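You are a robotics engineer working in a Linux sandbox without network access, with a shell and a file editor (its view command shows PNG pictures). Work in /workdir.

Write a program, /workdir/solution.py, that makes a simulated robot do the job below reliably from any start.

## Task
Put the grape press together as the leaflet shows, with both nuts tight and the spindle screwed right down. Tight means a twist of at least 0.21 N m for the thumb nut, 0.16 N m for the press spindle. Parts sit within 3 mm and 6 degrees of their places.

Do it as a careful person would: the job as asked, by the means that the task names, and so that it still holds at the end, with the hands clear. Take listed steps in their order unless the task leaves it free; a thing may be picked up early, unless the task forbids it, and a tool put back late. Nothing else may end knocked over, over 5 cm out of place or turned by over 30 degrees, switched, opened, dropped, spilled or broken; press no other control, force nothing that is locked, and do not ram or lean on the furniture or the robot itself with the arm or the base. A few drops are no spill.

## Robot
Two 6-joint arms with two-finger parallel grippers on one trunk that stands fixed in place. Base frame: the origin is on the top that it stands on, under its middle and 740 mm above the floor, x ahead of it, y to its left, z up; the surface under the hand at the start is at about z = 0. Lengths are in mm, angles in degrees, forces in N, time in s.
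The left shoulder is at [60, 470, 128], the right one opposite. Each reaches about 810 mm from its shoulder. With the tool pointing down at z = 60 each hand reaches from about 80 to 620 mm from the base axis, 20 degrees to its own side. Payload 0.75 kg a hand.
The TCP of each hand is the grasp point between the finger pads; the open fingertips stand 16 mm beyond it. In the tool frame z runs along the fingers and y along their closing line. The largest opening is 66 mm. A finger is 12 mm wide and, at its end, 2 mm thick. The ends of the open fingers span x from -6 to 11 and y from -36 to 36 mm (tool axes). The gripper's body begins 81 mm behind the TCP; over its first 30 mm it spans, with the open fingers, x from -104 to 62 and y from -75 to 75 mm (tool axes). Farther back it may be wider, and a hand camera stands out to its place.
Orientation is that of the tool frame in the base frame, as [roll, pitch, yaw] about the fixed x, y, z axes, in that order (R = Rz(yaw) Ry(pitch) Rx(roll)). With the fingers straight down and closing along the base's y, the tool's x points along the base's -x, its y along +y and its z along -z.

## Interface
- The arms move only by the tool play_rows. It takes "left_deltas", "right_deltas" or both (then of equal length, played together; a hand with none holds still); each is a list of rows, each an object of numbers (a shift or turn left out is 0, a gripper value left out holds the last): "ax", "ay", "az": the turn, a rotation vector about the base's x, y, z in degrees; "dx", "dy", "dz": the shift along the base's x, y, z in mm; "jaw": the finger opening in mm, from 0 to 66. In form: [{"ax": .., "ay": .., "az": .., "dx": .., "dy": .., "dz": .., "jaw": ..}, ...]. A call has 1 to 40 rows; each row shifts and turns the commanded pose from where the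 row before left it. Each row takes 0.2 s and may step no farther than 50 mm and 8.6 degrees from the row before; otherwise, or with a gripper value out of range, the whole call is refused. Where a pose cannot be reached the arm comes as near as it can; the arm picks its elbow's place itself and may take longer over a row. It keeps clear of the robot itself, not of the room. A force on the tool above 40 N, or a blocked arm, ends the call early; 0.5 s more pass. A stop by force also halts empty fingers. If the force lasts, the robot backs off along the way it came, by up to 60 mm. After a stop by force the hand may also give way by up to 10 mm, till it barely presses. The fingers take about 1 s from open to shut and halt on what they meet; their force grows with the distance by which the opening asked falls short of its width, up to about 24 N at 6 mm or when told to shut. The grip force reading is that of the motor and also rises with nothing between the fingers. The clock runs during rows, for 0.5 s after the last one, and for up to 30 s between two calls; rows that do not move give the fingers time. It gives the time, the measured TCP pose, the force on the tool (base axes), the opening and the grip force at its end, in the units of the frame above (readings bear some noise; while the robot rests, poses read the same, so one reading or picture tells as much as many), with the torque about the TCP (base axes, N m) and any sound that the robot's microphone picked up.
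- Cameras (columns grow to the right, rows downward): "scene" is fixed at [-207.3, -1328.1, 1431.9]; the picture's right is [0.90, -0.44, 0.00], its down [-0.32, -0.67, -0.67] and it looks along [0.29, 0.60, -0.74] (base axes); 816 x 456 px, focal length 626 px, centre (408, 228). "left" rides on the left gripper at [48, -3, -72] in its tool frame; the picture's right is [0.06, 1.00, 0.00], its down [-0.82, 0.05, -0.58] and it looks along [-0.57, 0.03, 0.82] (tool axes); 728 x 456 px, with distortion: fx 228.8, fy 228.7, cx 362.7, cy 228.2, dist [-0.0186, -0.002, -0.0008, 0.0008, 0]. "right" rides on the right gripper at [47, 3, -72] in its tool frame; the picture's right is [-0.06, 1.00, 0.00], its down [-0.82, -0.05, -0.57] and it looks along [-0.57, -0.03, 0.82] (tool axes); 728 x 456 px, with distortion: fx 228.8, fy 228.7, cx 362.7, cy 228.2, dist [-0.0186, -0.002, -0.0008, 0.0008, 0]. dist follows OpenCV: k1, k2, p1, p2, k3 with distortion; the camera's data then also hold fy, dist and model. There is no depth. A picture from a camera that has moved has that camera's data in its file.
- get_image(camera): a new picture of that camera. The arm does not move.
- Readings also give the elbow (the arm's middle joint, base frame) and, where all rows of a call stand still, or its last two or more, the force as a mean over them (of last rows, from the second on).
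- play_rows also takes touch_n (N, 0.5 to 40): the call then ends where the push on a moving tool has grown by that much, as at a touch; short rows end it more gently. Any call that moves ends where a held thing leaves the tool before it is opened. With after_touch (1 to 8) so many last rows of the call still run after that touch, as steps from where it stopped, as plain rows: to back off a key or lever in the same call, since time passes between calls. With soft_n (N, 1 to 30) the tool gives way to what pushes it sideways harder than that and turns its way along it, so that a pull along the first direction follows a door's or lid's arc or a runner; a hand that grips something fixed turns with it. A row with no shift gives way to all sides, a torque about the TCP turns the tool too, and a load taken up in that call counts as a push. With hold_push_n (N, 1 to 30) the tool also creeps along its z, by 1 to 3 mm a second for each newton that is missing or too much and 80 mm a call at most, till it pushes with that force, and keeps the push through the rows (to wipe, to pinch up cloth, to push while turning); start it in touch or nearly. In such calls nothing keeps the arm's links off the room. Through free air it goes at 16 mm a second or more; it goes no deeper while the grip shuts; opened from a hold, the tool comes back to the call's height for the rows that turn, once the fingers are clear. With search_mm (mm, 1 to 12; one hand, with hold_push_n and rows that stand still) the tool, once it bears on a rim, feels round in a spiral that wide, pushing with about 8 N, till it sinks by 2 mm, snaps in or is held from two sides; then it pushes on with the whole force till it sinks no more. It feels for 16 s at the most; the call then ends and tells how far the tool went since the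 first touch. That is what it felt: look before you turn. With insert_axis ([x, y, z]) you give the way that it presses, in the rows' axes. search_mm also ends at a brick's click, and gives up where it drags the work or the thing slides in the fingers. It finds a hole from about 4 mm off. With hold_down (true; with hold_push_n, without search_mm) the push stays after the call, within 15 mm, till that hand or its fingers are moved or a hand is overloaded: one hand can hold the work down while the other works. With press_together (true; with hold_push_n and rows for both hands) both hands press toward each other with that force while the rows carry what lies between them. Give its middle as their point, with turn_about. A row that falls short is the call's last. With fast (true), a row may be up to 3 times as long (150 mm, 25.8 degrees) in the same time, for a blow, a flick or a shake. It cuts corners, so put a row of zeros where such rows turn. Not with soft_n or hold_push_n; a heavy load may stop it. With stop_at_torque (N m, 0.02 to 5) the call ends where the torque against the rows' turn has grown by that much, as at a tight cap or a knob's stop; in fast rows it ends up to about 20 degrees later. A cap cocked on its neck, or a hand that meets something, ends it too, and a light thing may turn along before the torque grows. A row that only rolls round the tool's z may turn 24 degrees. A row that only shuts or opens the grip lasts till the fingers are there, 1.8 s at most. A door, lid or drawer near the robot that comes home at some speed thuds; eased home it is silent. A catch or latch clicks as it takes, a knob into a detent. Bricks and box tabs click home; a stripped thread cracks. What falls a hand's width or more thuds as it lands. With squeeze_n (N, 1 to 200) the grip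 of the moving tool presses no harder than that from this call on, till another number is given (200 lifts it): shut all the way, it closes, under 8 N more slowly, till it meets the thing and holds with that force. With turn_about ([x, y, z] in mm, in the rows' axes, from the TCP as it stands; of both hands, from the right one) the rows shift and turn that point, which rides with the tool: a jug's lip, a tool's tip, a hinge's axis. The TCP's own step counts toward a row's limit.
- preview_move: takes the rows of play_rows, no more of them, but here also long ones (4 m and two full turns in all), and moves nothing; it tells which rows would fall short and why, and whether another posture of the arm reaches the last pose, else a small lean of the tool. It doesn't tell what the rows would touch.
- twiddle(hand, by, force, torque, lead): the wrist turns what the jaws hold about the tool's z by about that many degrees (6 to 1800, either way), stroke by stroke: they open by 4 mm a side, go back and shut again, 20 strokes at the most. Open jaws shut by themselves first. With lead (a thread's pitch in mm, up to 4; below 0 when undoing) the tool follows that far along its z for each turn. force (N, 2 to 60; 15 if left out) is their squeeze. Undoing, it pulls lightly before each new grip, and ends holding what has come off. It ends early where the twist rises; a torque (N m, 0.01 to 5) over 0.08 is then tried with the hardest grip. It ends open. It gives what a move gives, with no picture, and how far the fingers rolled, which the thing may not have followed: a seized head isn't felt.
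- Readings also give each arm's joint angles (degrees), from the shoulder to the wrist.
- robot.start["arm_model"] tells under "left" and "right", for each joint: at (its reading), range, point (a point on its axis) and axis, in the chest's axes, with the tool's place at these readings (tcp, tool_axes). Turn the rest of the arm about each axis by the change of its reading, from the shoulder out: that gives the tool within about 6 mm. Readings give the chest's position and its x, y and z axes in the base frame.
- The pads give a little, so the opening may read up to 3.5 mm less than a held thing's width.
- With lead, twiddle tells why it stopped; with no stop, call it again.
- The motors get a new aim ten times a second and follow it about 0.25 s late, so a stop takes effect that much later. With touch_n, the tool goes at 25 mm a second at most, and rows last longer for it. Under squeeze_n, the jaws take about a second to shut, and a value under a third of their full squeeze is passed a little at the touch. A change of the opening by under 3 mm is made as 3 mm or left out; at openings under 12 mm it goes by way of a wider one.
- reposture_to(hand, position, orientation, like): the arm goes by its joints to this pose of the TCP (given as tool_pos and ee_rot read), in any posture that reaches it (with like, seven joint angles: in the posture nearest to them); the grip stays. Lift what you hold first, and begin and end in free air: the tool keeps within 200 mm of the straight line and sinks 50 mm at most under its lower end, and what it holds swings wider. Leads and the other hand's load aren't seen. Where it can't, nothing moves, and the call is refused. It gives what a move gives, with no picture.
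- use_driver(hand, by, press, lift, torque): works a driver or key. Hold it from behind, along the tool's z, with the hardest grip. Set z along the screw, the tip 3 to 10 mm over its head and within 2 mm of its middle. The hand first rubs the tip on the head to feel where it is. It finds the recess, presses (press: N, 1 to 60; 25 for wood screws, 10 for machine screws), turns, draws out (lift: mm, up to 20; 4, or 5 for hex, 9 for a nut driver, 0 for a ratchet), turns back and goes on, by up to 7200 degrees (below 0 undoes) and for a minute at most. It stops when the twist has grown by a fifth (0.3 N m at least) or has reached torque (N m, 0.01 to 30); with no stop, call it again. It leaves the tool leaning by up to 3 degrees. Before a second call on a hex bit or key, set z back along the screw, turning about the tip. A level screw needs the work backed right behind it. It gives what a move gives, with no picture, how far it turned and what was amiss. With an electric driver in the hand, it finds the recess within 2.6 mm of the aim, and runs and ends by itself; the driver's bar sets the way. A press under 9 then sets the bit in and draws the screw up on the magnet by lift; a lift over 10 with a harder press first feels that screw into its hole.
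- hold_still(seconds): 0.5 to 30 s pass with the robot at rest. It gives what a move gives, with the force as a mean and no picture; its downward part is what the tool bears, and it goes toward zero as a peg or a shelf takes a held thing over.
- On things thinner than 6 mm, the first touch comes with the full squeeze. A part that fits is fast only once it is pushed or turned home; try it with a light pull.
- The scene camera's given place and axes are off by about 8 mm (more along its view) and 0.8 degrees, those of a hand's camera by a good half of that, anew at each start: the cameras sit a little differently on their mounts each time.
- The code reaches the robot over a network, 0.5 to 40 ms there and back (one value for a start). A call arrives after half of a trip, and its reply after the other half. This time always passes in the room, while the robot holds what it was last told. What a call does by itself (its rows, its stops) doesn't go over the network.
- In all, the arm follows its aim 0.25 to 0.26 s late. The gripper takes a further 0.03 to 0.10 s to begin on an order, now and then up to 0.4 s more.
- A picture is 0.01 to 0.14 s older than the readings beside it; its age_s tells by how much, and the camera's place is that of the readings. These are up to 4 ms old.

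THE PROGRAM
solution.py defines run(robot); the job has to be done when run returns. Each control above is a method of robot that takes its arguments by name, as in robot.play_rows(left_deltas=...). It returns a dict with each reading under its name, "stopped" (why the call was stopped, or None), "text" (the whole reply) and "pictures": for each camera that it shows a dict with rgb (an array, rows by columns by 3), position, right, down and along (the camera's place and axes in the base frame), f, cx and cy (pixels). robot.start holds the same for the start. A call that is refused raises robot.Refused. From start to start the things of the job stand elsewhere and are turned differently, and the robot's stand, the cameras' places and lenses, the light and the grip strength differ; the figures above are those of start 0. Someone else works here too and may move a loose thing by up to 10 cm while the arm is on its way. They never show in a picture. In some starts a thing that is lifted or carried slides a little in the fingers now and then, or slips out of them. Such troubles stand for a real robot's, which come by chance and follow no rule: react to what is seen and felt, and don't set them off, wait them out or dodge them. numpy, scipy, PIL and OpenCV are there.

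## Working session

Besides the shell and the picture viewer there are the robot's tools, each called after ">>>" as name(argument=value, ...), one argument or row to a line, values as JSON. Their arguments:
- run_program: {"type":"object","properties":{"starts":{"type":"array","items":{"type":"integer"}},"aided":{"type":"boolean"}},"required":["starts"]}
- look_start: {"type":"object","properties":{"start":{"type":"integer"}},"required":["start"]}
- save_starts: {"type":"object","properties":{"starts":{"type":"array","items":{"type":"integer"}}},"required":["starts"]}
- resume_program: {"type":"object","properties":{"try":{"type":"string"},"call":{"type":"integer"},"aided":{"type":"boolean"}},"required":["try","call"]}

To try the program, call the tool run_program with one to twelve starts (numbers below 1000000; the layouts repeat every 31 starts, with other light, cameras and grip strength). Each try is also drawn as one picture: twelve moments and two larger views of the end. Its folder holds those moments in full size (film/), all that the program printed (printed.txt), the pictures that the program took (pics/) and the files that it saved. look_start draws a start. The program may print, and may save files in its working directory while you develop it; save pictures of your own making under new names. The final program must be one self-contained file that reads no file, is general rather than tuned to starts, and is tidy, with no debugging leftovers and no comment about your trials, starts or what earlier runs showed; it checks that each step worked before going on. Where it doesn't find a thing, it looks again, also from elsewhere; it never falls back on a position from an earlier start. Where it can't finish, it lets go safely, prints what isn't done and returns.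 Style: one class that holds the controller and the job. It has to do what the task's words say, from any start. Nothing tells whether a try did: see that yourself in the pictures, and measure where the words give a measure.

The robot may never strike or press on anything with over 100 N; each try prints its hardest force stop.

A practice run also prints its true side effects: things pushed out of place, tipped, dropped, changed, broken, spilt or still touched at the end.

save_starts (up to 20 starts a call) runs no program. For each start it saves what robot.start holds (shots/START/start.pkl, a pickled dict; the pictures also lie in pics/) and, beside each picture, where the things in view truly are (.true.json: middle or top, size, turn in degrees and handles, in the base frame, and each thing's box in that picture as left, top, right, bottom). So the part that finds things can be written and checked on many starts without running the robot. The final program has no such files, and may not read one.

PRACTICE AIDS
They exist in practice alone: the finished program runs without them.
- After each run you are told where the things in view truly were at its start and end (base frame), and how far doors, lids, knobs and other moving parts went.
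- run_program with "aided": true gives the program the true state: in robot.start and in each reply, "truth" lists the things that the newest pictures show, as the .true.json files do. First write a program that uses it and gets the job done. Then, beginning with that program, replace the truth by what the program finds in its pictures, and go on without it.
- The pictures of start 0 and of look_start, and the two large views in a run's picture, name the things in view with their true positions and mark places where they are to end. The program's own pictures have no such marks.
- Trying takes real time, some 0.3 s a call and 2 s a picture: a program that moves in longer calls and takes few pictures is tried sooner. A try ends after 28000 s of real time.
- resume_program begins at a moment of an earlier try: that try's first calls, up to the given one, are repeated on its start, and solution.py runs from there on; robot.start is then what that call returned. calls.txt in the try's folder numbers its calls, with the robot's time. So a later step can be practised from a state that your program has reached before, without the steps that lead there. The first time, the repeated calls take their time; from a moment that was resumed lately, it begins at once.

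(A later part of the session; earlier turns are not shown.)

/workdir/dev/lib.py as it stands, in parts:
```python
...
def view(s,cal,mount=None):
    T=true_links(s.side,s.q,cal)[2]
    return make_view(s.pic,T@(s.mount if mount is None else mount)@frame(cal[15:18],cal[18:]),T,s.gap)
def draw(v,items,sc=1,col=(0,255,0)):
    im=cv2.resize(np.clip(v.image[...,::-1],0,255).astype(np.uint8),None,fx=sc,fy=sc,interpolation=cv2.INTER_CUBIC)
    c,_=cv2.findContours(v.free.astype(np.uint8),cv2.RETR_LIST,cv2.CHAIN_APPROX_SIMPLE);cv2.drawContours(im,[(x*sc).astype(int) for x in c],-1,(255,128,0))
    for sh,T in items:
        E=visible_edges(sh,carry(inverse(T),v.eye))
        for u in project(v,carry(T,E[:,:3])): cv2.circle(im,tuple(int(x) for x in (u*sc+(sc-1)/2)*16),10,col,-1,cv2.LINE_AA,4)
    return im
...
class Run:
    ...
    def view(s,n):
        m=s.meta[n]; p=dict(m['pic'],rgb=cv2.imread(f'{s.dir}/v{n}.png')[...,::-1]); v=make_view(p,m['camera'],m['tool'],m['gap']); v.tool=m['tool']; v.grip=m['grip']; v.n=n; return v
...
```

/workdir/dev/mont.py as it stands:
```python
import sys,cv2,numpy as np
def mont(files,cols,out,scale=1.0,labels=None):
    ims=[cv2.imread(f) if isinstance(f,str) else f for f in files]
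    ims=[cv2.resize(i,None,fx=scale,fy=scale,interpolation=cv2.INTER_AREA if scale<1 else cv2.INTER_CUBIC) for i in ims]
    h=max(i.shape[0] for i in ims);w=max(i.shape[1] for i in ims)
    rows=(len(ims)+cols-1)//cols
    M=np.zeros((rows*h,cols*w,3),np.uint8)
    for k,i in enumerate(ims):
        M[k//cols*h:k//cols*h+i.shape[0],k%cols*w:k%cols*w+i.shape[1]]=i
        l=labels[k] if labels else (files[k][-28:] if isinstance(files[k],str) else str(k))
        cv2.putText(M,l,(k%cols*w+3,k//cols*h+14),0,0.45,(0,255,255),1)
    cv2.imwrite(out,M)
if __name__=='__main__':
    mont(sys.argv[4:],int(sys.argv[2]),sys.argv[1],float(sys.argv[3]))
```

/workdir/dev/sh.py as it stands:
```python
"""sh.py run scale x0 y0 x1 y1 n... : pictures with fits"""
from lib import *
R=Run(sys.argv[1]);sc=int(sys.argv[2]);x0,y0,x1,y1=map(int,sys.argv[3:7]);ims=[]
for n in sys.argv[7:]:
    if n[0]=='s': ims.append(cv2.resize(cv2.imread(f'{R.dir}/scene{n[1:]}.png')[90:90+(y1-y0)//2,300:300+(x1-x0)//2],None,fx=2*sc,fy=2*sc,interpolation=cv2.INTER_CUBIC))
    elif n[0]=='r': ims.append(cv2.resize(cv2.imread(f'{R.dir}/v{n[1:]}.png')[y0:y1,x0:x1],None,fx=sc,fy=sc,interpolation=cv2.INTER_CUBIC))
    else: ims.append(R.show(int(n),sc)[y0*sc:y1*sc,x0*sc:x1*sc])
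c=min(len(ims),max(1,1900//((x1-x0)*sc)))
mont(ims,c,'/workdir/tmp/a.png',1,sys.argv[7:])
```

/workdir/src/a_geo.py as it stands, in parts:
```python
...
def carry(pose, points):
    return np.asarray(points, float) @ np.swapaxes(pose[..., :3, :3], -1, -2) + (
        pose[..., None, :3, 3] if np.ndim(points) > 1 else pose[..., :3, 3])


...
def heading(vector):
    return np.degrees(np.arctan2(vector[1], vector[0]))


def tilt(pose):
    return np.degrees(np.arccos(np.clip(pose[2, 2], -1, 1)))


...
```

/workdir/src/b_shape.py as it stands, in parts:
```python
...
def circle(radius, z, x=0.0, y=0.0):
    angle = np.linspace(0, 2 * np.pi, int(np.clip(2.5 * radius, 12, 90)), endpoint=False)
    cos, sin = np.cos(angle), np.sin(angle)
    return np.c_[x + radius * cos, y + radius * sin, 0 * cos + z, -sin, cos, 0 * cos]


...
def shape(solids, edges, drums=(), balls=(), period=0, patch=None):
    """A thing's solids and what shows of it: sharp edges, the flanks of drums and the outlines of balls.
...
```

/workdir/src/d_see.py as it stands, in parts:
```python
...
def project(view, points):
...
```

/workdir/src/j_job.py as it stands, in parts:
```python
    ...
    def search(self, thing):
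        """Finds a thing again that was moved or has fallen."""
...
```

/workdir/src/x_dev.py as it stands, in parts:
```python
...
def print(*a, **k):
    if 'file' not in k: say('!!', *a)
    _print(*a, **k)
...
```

```bash
cd /workdir/dev; grep "truth.*\(pan\|crossbar\)" ../runs/042_start43/log.txt | cut -c1-200 | uniq | tail -12; ./lg 042_start43 "== beam" 150 | grep "sight\|!!\|pick" | awk 'NR<6 || NR%4==0' | head -24; python sh.py 042_start43 2 170 20 560 340 707 r707 1035
```

```text
      truth {'name': 'grape press pan', 'centre': [340.0, -76.0, 94.0], 'yaw': -5.0, 'tilt': 0, 'foot_top_z': [0.0, 188.0]}
      truth {'name': 'grape press pan', 'centre': [342.0, -76.0, 95.0], 'yaw': -5.0, 'tilt': 1, 'foot_top_z': [-1.0, 191.0]}
      truth {'name': 'grape press pan', 'centre': [344.0, -79.0, 94.0], 'yaw': -2.0, 'tilt': 0, 'foot_top_z': [0.0, 188.0]}
691 pick thumb nut left at [152.6 380.5  -2.5] w 30 tilt 24 cost 5.9 to [225.9 -66.9 177.6]
705   sight True grip change [0.2 0.3 0.1 0.1 0.3 0. ] on base [-114.6   -0.1  212.2   -1.6    0.1    0.4] tilt 1.1
707   sight True grip change [0.3 0.3 0.1 0.1 0.5 0.1] on base [-115.3    1.4  188.1    0.5    0.9    0.1] tilt 1.4
716   sight True grip change [ 0.4  0.3 -0.1  0.1  0.3  0. ] on base [-114.9   -1.8  198.2   -0.8   -0.     1. ] tilt 0.7
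723   sight True grip change [ 0.5  0.3 -0.1  0.1 -0.2  0.1] on base [-114.6    1.8  194.3   -0.4   -0.5   -0.9] tilt 0.6
747   sight True grip change [ 0.6  0.4 -1.   0.2 -2.1  0.1] on base [-117.2    1.4  192.1   -0.9    0.    -0.3] tilt 0.2
786   sight True grip change [ 0.6  0.4 -0.9  0.2 -1.6  0.1] on base [-113.8   -0.4  195.7   -1.4    0.2    0. ] tilt 1.0
826   sight True grip change [ 0.8  0.4 -1.2 -0.2 -1.8 -0.1] on base [-114.6   -3.5  197.3   -0.9   -0.3    1.1] tilt 0.3
863   sight True grip change [ 0.9  0.4 -1.6  0.1 -2.1  0.1] on base [-114.3   -3.4  197.4   -1.    -0.4    2.3] tilt 1.2
893   sight True grip change [ 0.   0.3 -0.3 -0.  -0.9  0. ] on base  tilt 1.3
937   sight True grip change [-1.5  0.4 -1.2  0.4 -3.5 -0.1] on base [-115.4   -0.1  186.4   -2.1    0.3   -0. ] tilt 2.3
984   sight True grip change [-2.5  0.5 -1.   0.2  1.4 -0.1] on base [-115.4   -0.6  191.2    4.6    0.4    0.5] tilt 4.9
1019   sight True grip change [ 0.   0.5 -1.   0.5 -1.2 -0.1] on base [-112.3    0.4  196.    -1.6   -0.1   -0.1] tilt 1.9
!! Setback: no grasp takes the thumb nut to its place.
!! FAILED 1058 RuntimeError('a step was tried too often')
```

View /workdir/tmp/a.png

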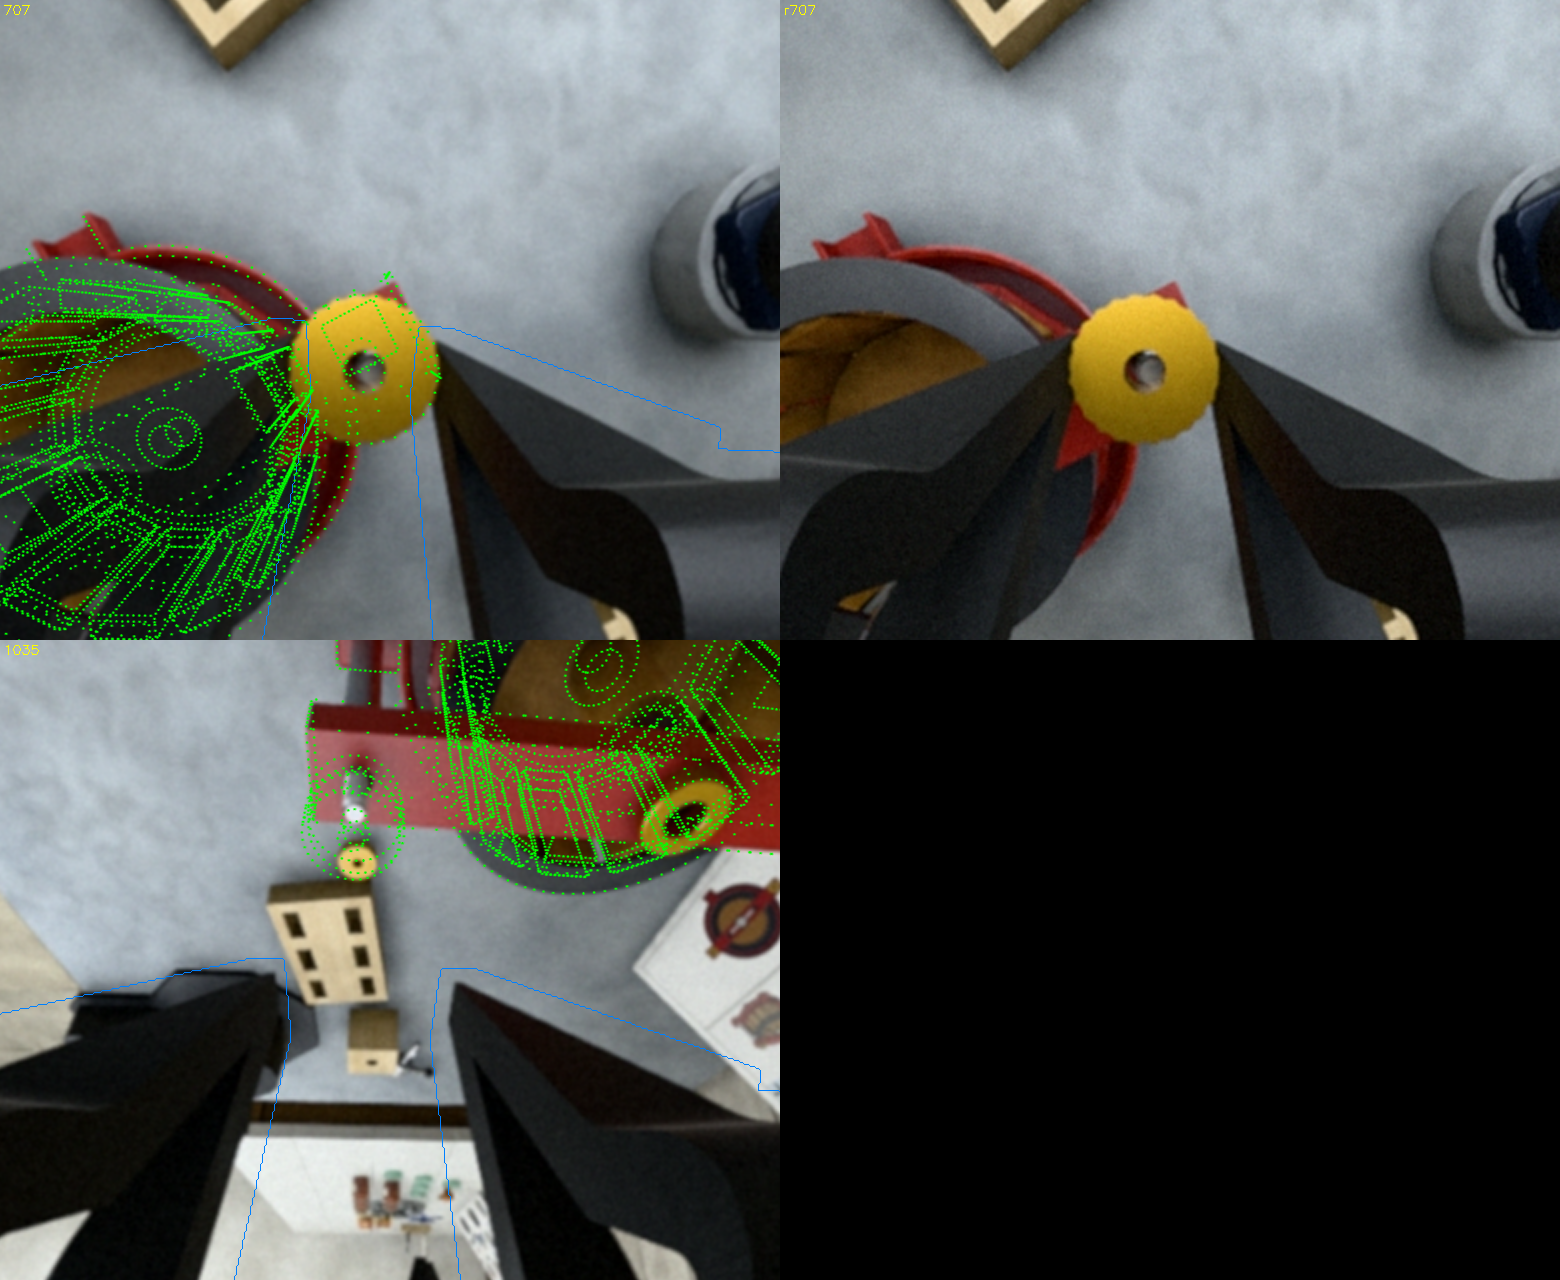

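```bash
cd /workdir/dev; python - <<'E'
from lib import *
R=Run('042_start43')
ns=[n for n in sorted(R.meta) if 700<n<890]
print([(n,R.meta[n]['side'][0]) for n in ns])
for f in R.fits:
    if 704<f[0]<800 and f[2]=='group':
        P=f[4]; print(f[0],R.meta[f[0]]['side'][0],'%.2f'%f[5],'pan',P[:3,3].round(1),'yaw %.1f'%heading(P[:2,0]),'tilt %.1f'%tilt(P),'stud',carry(P,(-115,0,188)).round(1))
E
python sh.py 042_start43 3 250 120 470 300 705 716 746 747 786
```

```text
[(705, 'l'), (707, 'l'), (716, 'l'), (723, 'l'), (736, 'l'), (737, 'r'), (741, 'l'), (742, 'r'), (746, 'l'), (747, 'r'), (756, 'l'), (757, 'r'), (766, 'l'), (767, 'r'), (776, 'l'), (777, 'r'), (785, 'l'), (786, 'r'), (797, 'l'), (798, 'r'), (805, 'l'), (806, 'r'), (812, 'l'), (813, 'r'), (825, 'l'), (826, 'r'), (834, 'l'), (835, 'r'), (840, 'l'), (841, 'r'), (852, 'l'), (853, 'r'), (862, 'l'), (863, 'r'), (872, 'l'), (873, 'r'), (878, 'l'), (879, 'r')]
705 l 0.48 pan [341.3 -67.4   0.3] yaw -0.8 tilt 0.5 stud [226.2 -67.4 188.3]
707 l 0.45 pan [341.1 -66.5   0.6] yaw -0.7 tilt 0.6 stud [226.2 -66.8 188.7]
716 l 0.45 pan [341.4 -66.6   0.8] yaw -1.4 tilt 0.2 stud [225.9 -64.3 188.5]
723 l 0.43 pan [341.  -65.8   0.5] yaw -0.9 tilt 0.7 stud [225.8 -66.3 188.3]
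736 l 0.48 pan [340.8 -66.    0.8] yaw -0.7 tilt 0.8 stud [226.4 -67.  189.2]
737 r 0.55 pan [340.9 -66.5  -1.8] yaw -0.2 tilt 0.5 stud [226.  -67.7 186.2]
741 l 0.47 pan [340.8 -66.2   1. ] yaw -0.5 tilt 0.6 stud [226.  -67.1 189.1]
742 r 0.54 pan [339.7 -67.   -1.9] yaw -0.3 tilt 0.5 stud [225.6 -67.6 186.6]
746 l 0.49 pan [340.6 -66.3   1.2] yaw -0.4 tilt 0.7 stud [226.2 -67.7 189.5]
747 r 0.54 pan [340.1 -66.3  -2. ] yaw -0.1 tilt 0.5 stud [225.4 -67.7 186.2]
756 l 0.46 pan [340.6 -66.5   0.5] yaw -0.5 tilt 0.7 stud [226.3 -67.8 188.9]
757 r 0.54 pan [340.1 -66.9  -1.7] yaw -0.3 tilt 0.5 stud [225.8 -67.7 186.7]
766 l 0.48 pan [340.2 -66.5   0.5] yaw -0.5 tilt 0.7 stud [226.5 -67.4 189.3]
767 r 0.55 pan [339.6 -66.4  -2.1] yaw -0.3 tilt 0.5 stud [225.1 -67.5 186.2]
776 l 0.49 pan [340.8 -66.1   0.9] yaw -0.5 tilt 0.7 stud [226.1 -67.4 189.1]
777 r 0.55 pan [340.2 -66.1  -2. ] yaw -0.1 tilt 0.5 stud [225.7 -67.4 186.2]
785 l 0.46 pan [341.  -66.6   0.9] yaw -0.7 tilt 0.4 stud [225.9 -66.5 188.9]
786 r 0.55 pan [340.2 -65.7  -1.9] yaw -0.2 tilt 0.6 stud [225.6 -67.1 186.4]
797 l 0.49 pan [340.8 -66.3   0.3] yaw -0.6 tilt 0.7 stud [226.9 -67.1 189. ]
798 r 0.54 pan [339.2 -66.9  -1.8] yaw -0.3 tilt 0.4 stud [225.1 -67.4 186.8]
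```

View /workdir/tmp/a.png

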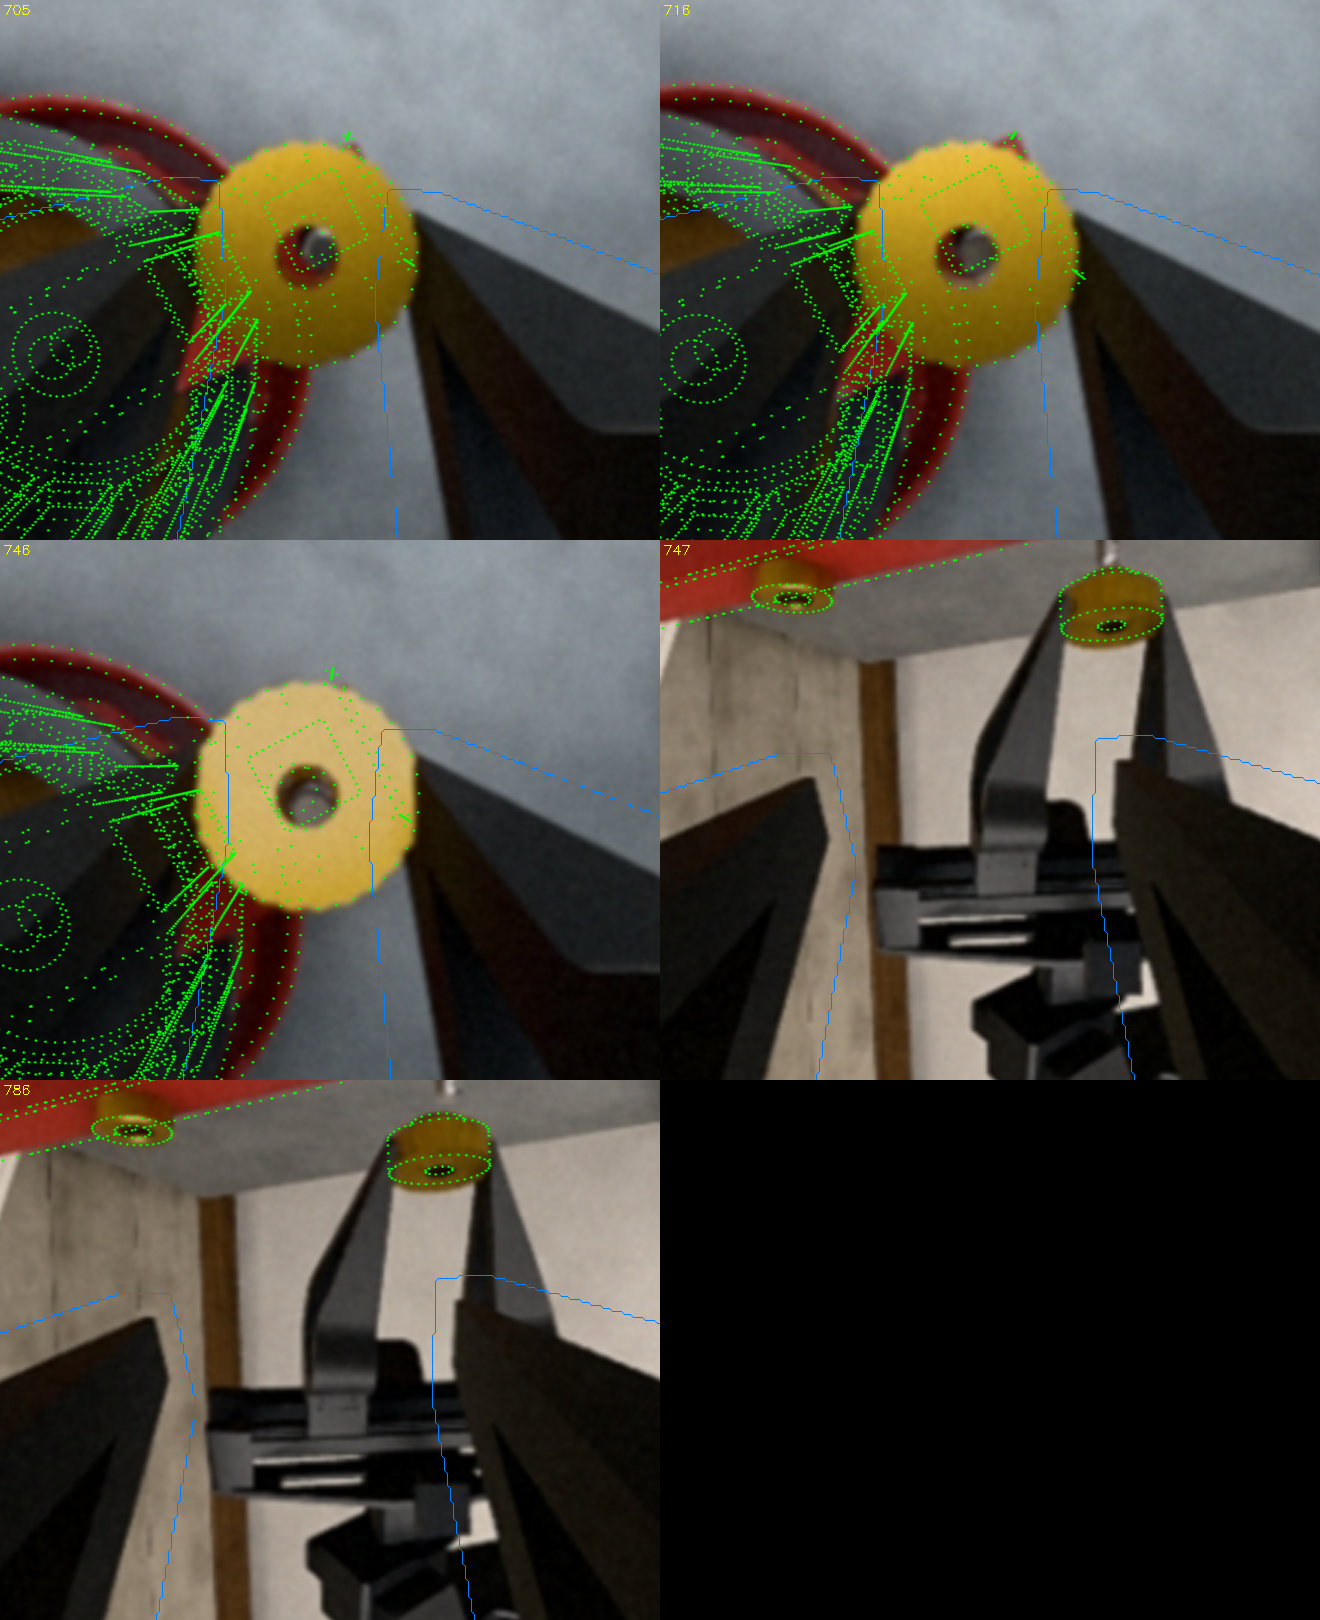

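```bash
cd /workdir/dev; ./lg 042_start43 "== beam" 120 | grep "height\|line_up\|sight" | sed 's/grip change.*on base/on/; s/gap.*//; s/ang.*//' | head -48; python - <<'E'
from lib import *
R=Run('042_start43');ims=[]
for n in (707,716,723,736,746,756,766,776,785,797,805,812):
    v=R.view(n); P=[f[4] for f in R.fits if f[0]==n and f[2]=='group'][0]; N=[f[4] for f in R.fits if f[0]==n and f[2]=='NUT'][0]
    im=draw(v,[(shape([],[circle(4,188,-115)]),P),(shape([],[circle(4.1,14)]),N)],8)
    c=project(v,carry(N,(0,0,14))).astype(int); ims.append(im[(c[1]-19)*8:(c[1]+19)*8,(c[0]-19)*8:(c[0]+19)*8])
mont(ims,6,'/workdir/tmp/a.png',1,[str(n) for n in (707,716,723,736,746,756,766,776,785,797,805,812)])
E
```

```text
705   sight True on [-114.6   -0.1  212.2   -1.6    0.1    0.4] tilt 1.1
707   sight True on [-115.3    1.4  188.1    0.5    0.9    0.1] tilt 1.4
715   line_up 8 calls; miss [ 0.1 -0.4  0.9] 
716   sight True on [-114.9   -1.8  198.2   -0.8   -0.     1. ] tilt 0.
719   line_up 3 calls; miss [ 0.3  0.5 -0.7] 
720   height 11.1 of 10.5 off [ 0.5 -0.8] F [-5.8, 13, 3.4] 
721   height 11.0 of 10.5 off [ 0.7 -1.4] F [-3, 11.2, 6.5] 
723   sight True on [-114.6    1.8  194.3   -0.4   -0.5   -0.9] tilt 0.
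731   line_up 8 calls; miss [-0.1  0.3 -0.7] 
732   height 11.1 of 10.5 off [-0.2 -0.1] F [-4.4, 12.9, 1.1] 
733   height 9.8 of 10.5 off [-0.4 -1.8] F [-5.2, 13.9, 4.2] 
737   sight True on [-115.8    2.1  196.9    1.1   -1.6   -0.2] tilt 2.
740   line_up 3 calls; miss [ 0.   0.1 -0.3] 
742   sight True on [-115.7    1.6  193.    -1.2    0.1   -0.1] tilt 0.
742   line_up 0 calls; miss [ 0.1  0.1 -0. ] 
743   height 9.2 of 10.5 off [-2.   0.2] F [-7.1, 15.6, 0.8] 
744   height 9.1 of 10.5 off [-2.3 -0.7] F [0.1, 0.7, 9.9] 
747   sight True on [-117.2    1.4  192.1   -0.9    0.    -0.3] tilt 0.
752   line_up 5 calls; miss [-0.2 -0.1 -0. ] 
753   height 10.1 of 10.5 off [-0.2 -1.8] F [-5.1, 10.8, 1.3] 
754   height 9.7 of 10.5 off [-0.6 -2.6] F [-5.2, 12.7, 5.2] 
757   sight True on [-115.2   -0.8  194.9   -1.2   -0.6   -0.1] tilt 0.
762   line_up 5 calls; miss [-0.2  0.6 -1.3] 
763   height 10.1 of 10.5 off [-0.1 -0.8] F [-0.2, 2, 7.9] 
764   height 9.5 of 10.5 off [-0.4 -2.4] F [-4.9, 13.2, 5.9] 
767   sight True on [-115.6   -0.6  193.9   -0.9   -0.4   -0.2] tilt 0.
772   line_up 5 calls; miss [0.4 0.1 0.1] 
773   height 9.9 of 10.5 off [-0.1 -0.7] F [-5.5, 14.3, 2.4] 
774   height 9.4 of 10.5 off [ 0. -3.] F [-3.1, 6.1, 8] 
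777   sight True on [-114.6    0.7  190.3   -0.7    0.2   -0.3] tilt 0.
781   line_up 4 calls; miss [ 0.3  0.3 -0.5] 
782   height 10.0 of 10.5 off [ 1.1 -1. ] F [-5, 8.8, 1.2] 
783   height 10.0 of 10.5 off [ 1.  -2.3] F [0.9, -1.1, 9] 
786   sight True on [-113.8   -0.4  195.7   -1.4    0.2    0. ] tilt 1.
793   line_up 7 calls; miss [ 0.4  0.2 -0.3] 
794   height 10.6 of 10.5 off [-0.1 -1.4] F [-6.7, 13.5, 1.7] 
795   height 10.2 of 10.5 off [ 0.2 -3.1] F [-4.4, 13.7, 4.6] 
798   sight True on [-114.8   -1.1  192.9   -0.6   -0.4    0.1] tilt 0.
801   line_up 3 calls; miss [-0.  -0.   0.1] 
802   height 10.2 of 10.5 off [ 2.  -2.4] F [-6.8, 15.2, 1.6] 
803   height 10.0 of 10.5 off [ 1.8 -4. ] F [1, -0.8, 9.1] 
806   sight True on [-113.9   -5.8  196.6   -1.4    0.9    2.3] tilt 1.
811   line_up 5 calls; miss [-0.1 -0.2  0.3] 
813   sight True on [-114.4   -2.6  198.7   -1.7   -0.7    1.4] tilt 1.
821   line_up 8 calls; miss [ 0.1  0.5 -0.8] 
822   height 12.6 of 10.5 off [ 1.1 -3.7] F [-5.3, 14.5, 0.5] 
823   height 12.0 of 10.5 off [ 1.3 -5.7] F [2.3, -2.3, 12] 
826   sight True on [-114.6   -3.5  197.3   -0.9   -0.3    1.1] tilt 0.
```

View /workdir/tmp/a.png

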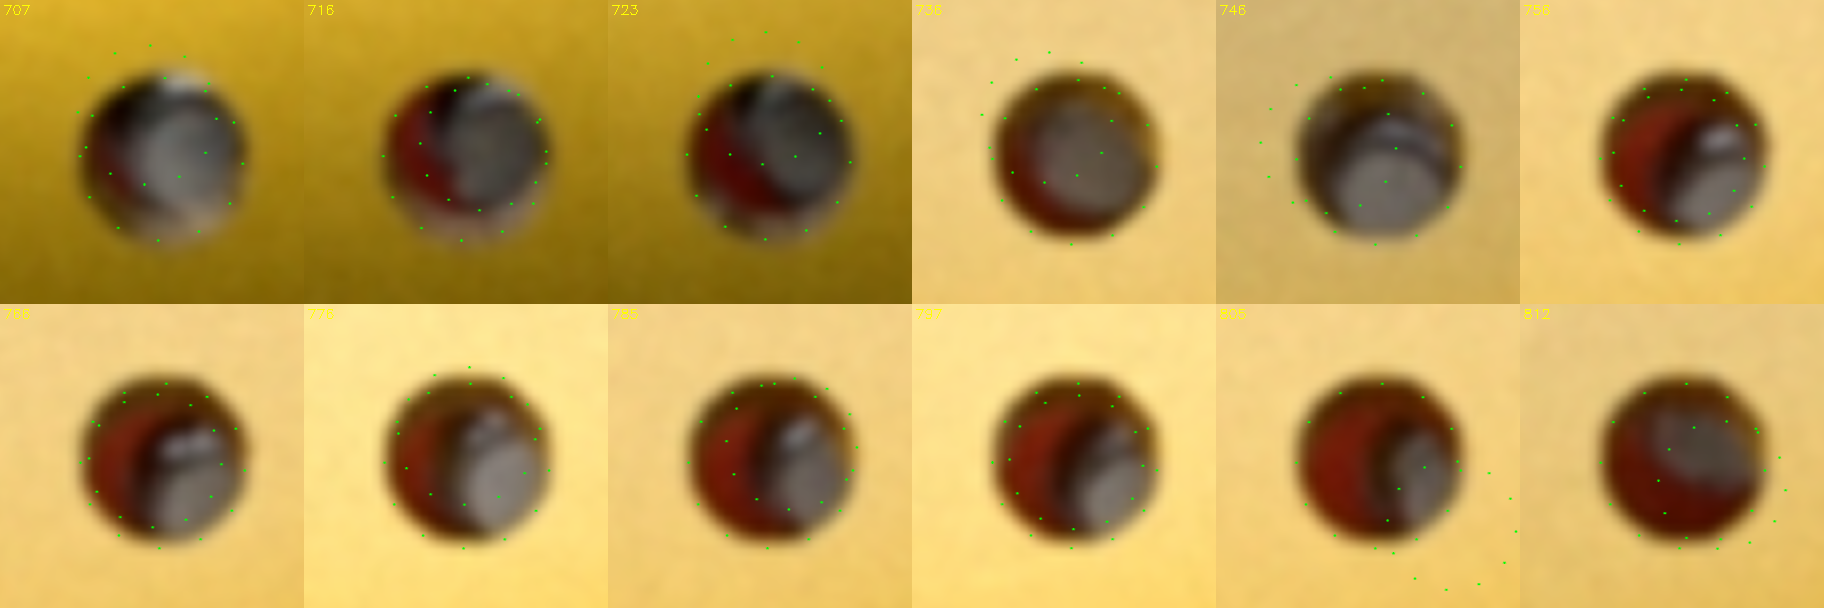

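```bash
cd /workdir/dev; ./lg 042_start43 "^1026" 170 | head -24; grep "truth.*nut" ../runs/042_start43/log.txt | tail -3 | cut -c1-200; python - <<'E'
import re,glob,numpy as np
out={}
for f in sorted(glob.glob('/workdir/runs/04[0-2]_*/log.txt')):
    last=None
    for l in open(f):
        m=re.search(r'height (\S+) of (\S+) off \[(.*?)\]',l)
        if m: last=(float(m[1]),float(m[2]),np.hypot(*map(float,m[3].split())))
        m=re.match(r'== (stave|hoop|drain|pressing|beam|thumb|spindle)',l)
        if m and last: out.setdefault(m[1],[]).append(round(last[2],1)); last=None
for k,v in out.items(): print(k,len(v),sorted(v)[-12:])
E
```

```text
1026   height 13.1 of 10.5 off [ 2.1 -1.8] F [-3.1, 8.6, 8.4] gap 26.9
1027   height -1.3 of 10.5 off [-0.7 -5.9] F [-3.1, 3.3, 0.4] gap 27.1
1028   height -2.5 of 10.5 off [-0.4 -6.7] F [4.1, -13.6, 3.5] gap 26.9
1030 play_rows  | heard: thud stops so far: 7, the hardest at 40 N
!! Setback: the thumb nut does not sit in its place.
1045 RECOVER
== trouble call 1045 t=1495 cpu=374
== recovered call 1053 t=1511 cpu=383
!! Setback: no grasp takes the thumb nut to its place.
1053 RECOVER
== trouble call 1053 t=1511 cpu=384
== recovered call 1054 t=1511 cpu=384
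!! Setback: no grasp takes the thumb nut to its place.
1054 RECOVER
== trouble call 1054 t=1511 cpu=385
== recovered call 1055 t=1511 cpu=385
!! Setback: no grasp takes the thumb nut to its place.
1055 RECOVER
== trouble call 1055 t=1511 cpu=386
== recovered call 1056 t=1511 cpu=386
!! Setback: no grasp takes the thumb nut to its place.
1056 RECOVER
== trouble call 1056 t=1511 cpu=387
== recovered call 1057 t=1511 cpu=387
      truth {'name': 'thumb nut', 'centre': [230.0, -67.0, 195.0], 'yaw': -156.0, 'tilt': 2, 'foot_top_z': [187.0, 202.0]}
      truth {'name': 'thumb nut', 'centre': [230.0, -67.0, 204.0], 'yaw': -155.0, 'tilt': 1, 'foot_top_z': [197.0, 212.0]}
      truth {'name': 'thumb nut', 'centre': [14.0, 176.0, 7.0], 'yaw': 29.0, 'tilt': 0, 'foot_top_z': [0.0, 14.0]}
drain 6 [np.float64(0.4), np.float64(0.6), np.float64(0.8), np.float64(0.9), np.float64(1.0), np.float64(2.2)]
stave 72 [np.float64(2.1), np.float64(2.1), np.float64(2.3), np.float64(2.5), np.float64(3.1), np.float64(3.1), np.float64(3.4), np.float64(3.7), np.float64(3.9), np.float64(4.5), np.float64(5.6), np.float64(5.9)]
hoop 6 [np.float64(0.4), np.float64(1.8), np.float64(2.4), np.float64(2.5), np.float64(2.6), np.float64(6.3)]
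pressing 6 [np.float64(1.1), np.float64(1.3), np.float64(1.7), np.float64(2.2), np.float64(2.3), np.float64(3.4)]
beam 6 [np.float64(0.7), np.float64(1.1), np.float64(1.9), np.float64(1.9), np.float64(2.1), np.float64(2.5)]
thumb 8 [np.float64(0.8), np.float64(1.1), np.float64(1.3), np.float64(1.4), np.float64(1.6), np.float64(1.8), np.float64(2.7), np.float64(3.7)]
spindle 2 [np.float64(1.1), np.float64(1.5)]
```

```bash
cd /workdir/src; sed -n '/^def grasp/,$p' e_hand.py; sed -n '/def grounded/,/def resting_places/p' h_handle.py; sed -n '/^def shape/,$p' b_shape.py; sed -n '/^def doubt_at/,/^def right_way/p' d_see.py
```

```text
def grasp(point, width, yaw=0, lean=0, roll=0, cost=0.0):
    """The pads' middle at a point of a part, with the hand leaning about the closing line and rolled across it."""
    return Record(pose=shift(*point) @ pointing(yaw, lean) @ about(0, roll) @ shift(*-PAD), width=width, lean=lean,
                  cost=cost + abs(lean) / 20 + (lean < 0) * 0.3)


def leaning(x, y, tips, width, leans, yaw=0, cost=0.0):
    """Grasps whose fingertips reach down to the height tips."""
    return [grasp((x, y, tips + 6 * (np.cos(np.radians(lean)) + np.sin(np.radians(abs(lean))))), width, yaw, lean, cost=cost)
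            for lean in leans]


LEANS = (0, 10, 20, 30, 42, -12, -24, -36, -46)
MAKESHIFT = 7   # the cost of a grasp that holds a part too loosely to fit it, and only serves to move it out of a corner
STAVE.grasps = (leaning(0, 0, 71, 12, LEANS[:8]) + leaning(0, 0, 78, 12, (0, 10), cost=1.5)
                + leaning(0, 0, 73, 28, LEANS[:8], 90, cost=1.0) + leaning(0, 0, 68, 12, (48, 60, -48, -60), cost=1.0)
                + leaning(0, -4, 68, 28, (48, 60), 90, cost=1.0) + leaning(0, 4, 68, 28, (-48, -60), 90, cost=1.0))
DRAIN.grasps = leaning(0, 0, 16, 17, LEANS)
PLATE.grasps = leaning(0, 0, 60, 34, LEANS)
HOOP.grasps = leaning(0, 74.6, 9.5, 19, LEANS) + leaning(0, -74.6, 9.5, 19, LEANS)
BEAM.grasps = leaning(0, 0, 4, 32, (*LEANS, 25, 36))
BEAM.grasps += [hold for yaw in (30, 60, 120, 150) for hold in leaning(0, 0, 21.5, 28, LEANS[:4], yaw, MAKESHIFT)]
NUT.grasps = leaning(0, 0, 4, 30, LEANS) + leaning(0, 0, 4, 30, (3, 6), cost=3)
# The spindle is taken by its bar. The grasps on its shank serve to move it out of a corner.
SPINDLE.grasps = [grasp((0, -26, BAR_HEIGHT), 9, yaw, lean, side * roll, cost=(yaw < 0) * 0.7)
                  for yaw, lean, roll, side in product((90, -90), (0, 20, -20), (52, 66, 90, 115, 128), (-1, 1))
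                  if lean <= 0 or roll <= 90]
SPINDLE.grasps += [grasp((0, 0, 38), 11.5, 0, side * lean, roll)
                   for (lean, roll), side in product([*product((90, 112), (0, -20, 20, -38, 38)), (130, -25), (130, 25), (142, 0)], (-1, 1))]
# Threads: the heights at which a part begins to screw and is down; the fingertips' height on it, with its slack; the width at
# which it is turned; how far the fingers open and lift between strokes; and the twist in N m at which it is tight.
NUT.thread = Record(start=177.5, seat=NUT_SEAT, pitch=1.25, turns=6, grip=6.8, slack=1.8, width=30, opening=40, lift=0, tight=0.21)
SPINDLE.thread = Record(start=139.5, seat=SPINDLE_SEAT, pitch=2.0, turns=7, grip=65, slack=4, width=26, opening=45, lift=24, tight=0.16)


def camera_on(target, distance, turn):
    """The tool pose with this turn from which the camera sees the target well above the fingers."""
    return shift(*(target - carry(turn, np.array([48, 0, -72]) + distance * np.array([-0.12, 0, 1])))) @ turn


def symmetries(own):
    """The turns that leave a shape as it was."""
    turns = [about(2, turn) for turn in range(0, 360, own.period or 15)]
    return turns + [turn @ shift(z=90) @ about(0, 180) for turn in turns if own is STAVE]


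def target(base, seat, depth):
    """A place for a part: its seat on a base (None: the table) and how deep it enters there."""
    return Record(base=base, seat=seat, depth=depth)


def seat_of(place):
    return place.seat if place.base is None else place.base.pose @ place.seat


# Views of the pan for the calibration: swing, lean and roll of the hand, and the camera's distance.
PAN_VIEWS = ((0, 15, 0, 330), (-40, 25, 60, 330), (0, 15, 120, 310), (0, 35, 0, 360), (40, 25, -60, 330), (0, 15, -120, 310),
             (0, 0, -20, 290), (60, 25, 0, 340), (-60, 25, 20, 340), (0, 10, 75, 300), (0, 10, -75, 300), (0, 25, 0, 420))


Setback = RuntimeError   # a step went wrong; it may be tried again
MOST_TRIES = 12   # in a row that bring no progress


def rest_of(own):
    """The pose in which a shape is put down on the table."""
    return SPINDLE_REST if own is SPINDLE else np.eye(4)


def looks_of(own):
    """The ways in which a loose shape may lie on the table."""
    return LYING_STAVES if own is STAVE else [LYING_SPINDLE] if own is SPINDLE else [own]


STOCK = (("right", "rack", RACK), ("left", "rack", RACK), ("left", "hoop", HOOP), ("left", "beam", BEAM),
         ("left", "thumb nut", NUT), ("left", "thumb nut", NUT), ("right", "pressing plate", PLATE),
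         ("right", "block", BLOCK), ("right", "spindle", SPINDLE), ("right", "drain board", DRAIN))
    def grounded(self, thing):
        """The thing's pose, but right on the table if that is where it lies."""
        ground = thing.pose @ inverse(thing.rest)
        return level(ground) @ thing.rest if thing.base is None and abs(ground[2, 3]) < 9 and tilt(ground) < 6 else thing.pose

    def sunk(self, thing):
        """How deep a loose thing may stand in another."""
        return 0 if abs((self.grounded(thing) @ inverse(thing.rest))[2, 3]) < 1 else 22

    def picks(self, thing):
        return self.efforts(thing, [target(None, self.grounded(thing), self.sunk(thing))])

    def slots(self):
        return [target(rack, slot, 19.5) for rack in self.named("rack") for slot in SLOTS]

    def pockets(self):
        return [target(self.pan, seat, RING_TOP - FLOOR) for seat in POCKETS]

    def vacant(self, thing, places, margin=1):
        """Those of the places that nothing else of the thing's kind is in the way of."""
        others = self.solids([other for other in self.things if other is thing or other.shape is not thing.shape])
        return [place for place in places if room(seat_of(place), skin(thing.shape.solids), others, table=False) > margin]

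    def resting_places(self, thing, sides):
def shape(solids, edges, drums=(), balls=(), period=0, patch=None):
    """A thing's solids and what shows of it: sharp edges, the flanks of drums and the outlines of balls.

    It looks the same after a turn by period about its z (0: by any). The patch is a tint, a height and the
    flat figure by which it is found on the table."""
    return Record(solids=list(solids), edges=np.vstack(edges), drums=list(drums), balls=list(balls), period=period,
                  patch=patch, rest=np.eye(4), thread=None)


def joined(members):
    """Several shapes, each given with its pose, as one."""
    return shape([solid for own, pose in members for solid in placed(pose, own.solids)],
                 [moved(pose, own.edges) for own, pose in members],
                 [solid for own, pose in members for solid in placed(pose, own.drums)],
                 [(carry(pose, centre), radius) for own, pose in members for centre, radius in own.balls])


def visible_edges(own, eye):
    edges = np.vstack([own.edges] + [flanks(solid, eye) for solid in own.drums]
                      + [outline(centre, radius, eye) for centre, radius in own.balls])
    return edges[~hidden(eye, edges[:, :3], own.solids)]
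def doubt_at(pose, result):
    """The covariance of a fit, as that of a twist in the frame of this pose."""
    relative = inverse(pose) @ result.frame
    levers = np.array([twist(relative @ frame(step[:3], step[3:]) @ inverse(relative)) for step in 0.01 * np.eye(6)]) / 0.01
    return levers.T @ result.doubt @ levers + np.diag(np.square([0.1] * 3 + [0.05] * 3))


def fused(part, base, part_again, base_again, eye):
    """The poses of a part and its base from one view, bettered by how the two stand to each other in a second view.

    The second view is from the eye, and farther off: it tells little about the part's turn and distance."""
    news = twist(inverse(part.pose) @ base.pose @ inverse(base_again.pose) @ part_again.pose)
    doubts = [doubt_at(part.pose, part), doubt_at(part.pose, base)]
    ray = np.r_[carry(inverse(part_again.pose), eye), 0, 0, 0] / 40
    vague = np.outer(ray, ray) + np.diag(np.square([0.4] * 3 + [4] * 3))
    weighed = np.linalg.solve(sum(doubts) + doubt_at(part_again.pose, part_again) + doubt_at(part_again.pose, base_again) + vague, news)
    own, other = (part.pose @ frame(step[:3], step[3:]) for step in (doubts[0] @ weighed, -doubts[1] @ weighed))
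    return own, other @ inverse(part.pose) @ base.pose


def right_way_round(views, pan):
```

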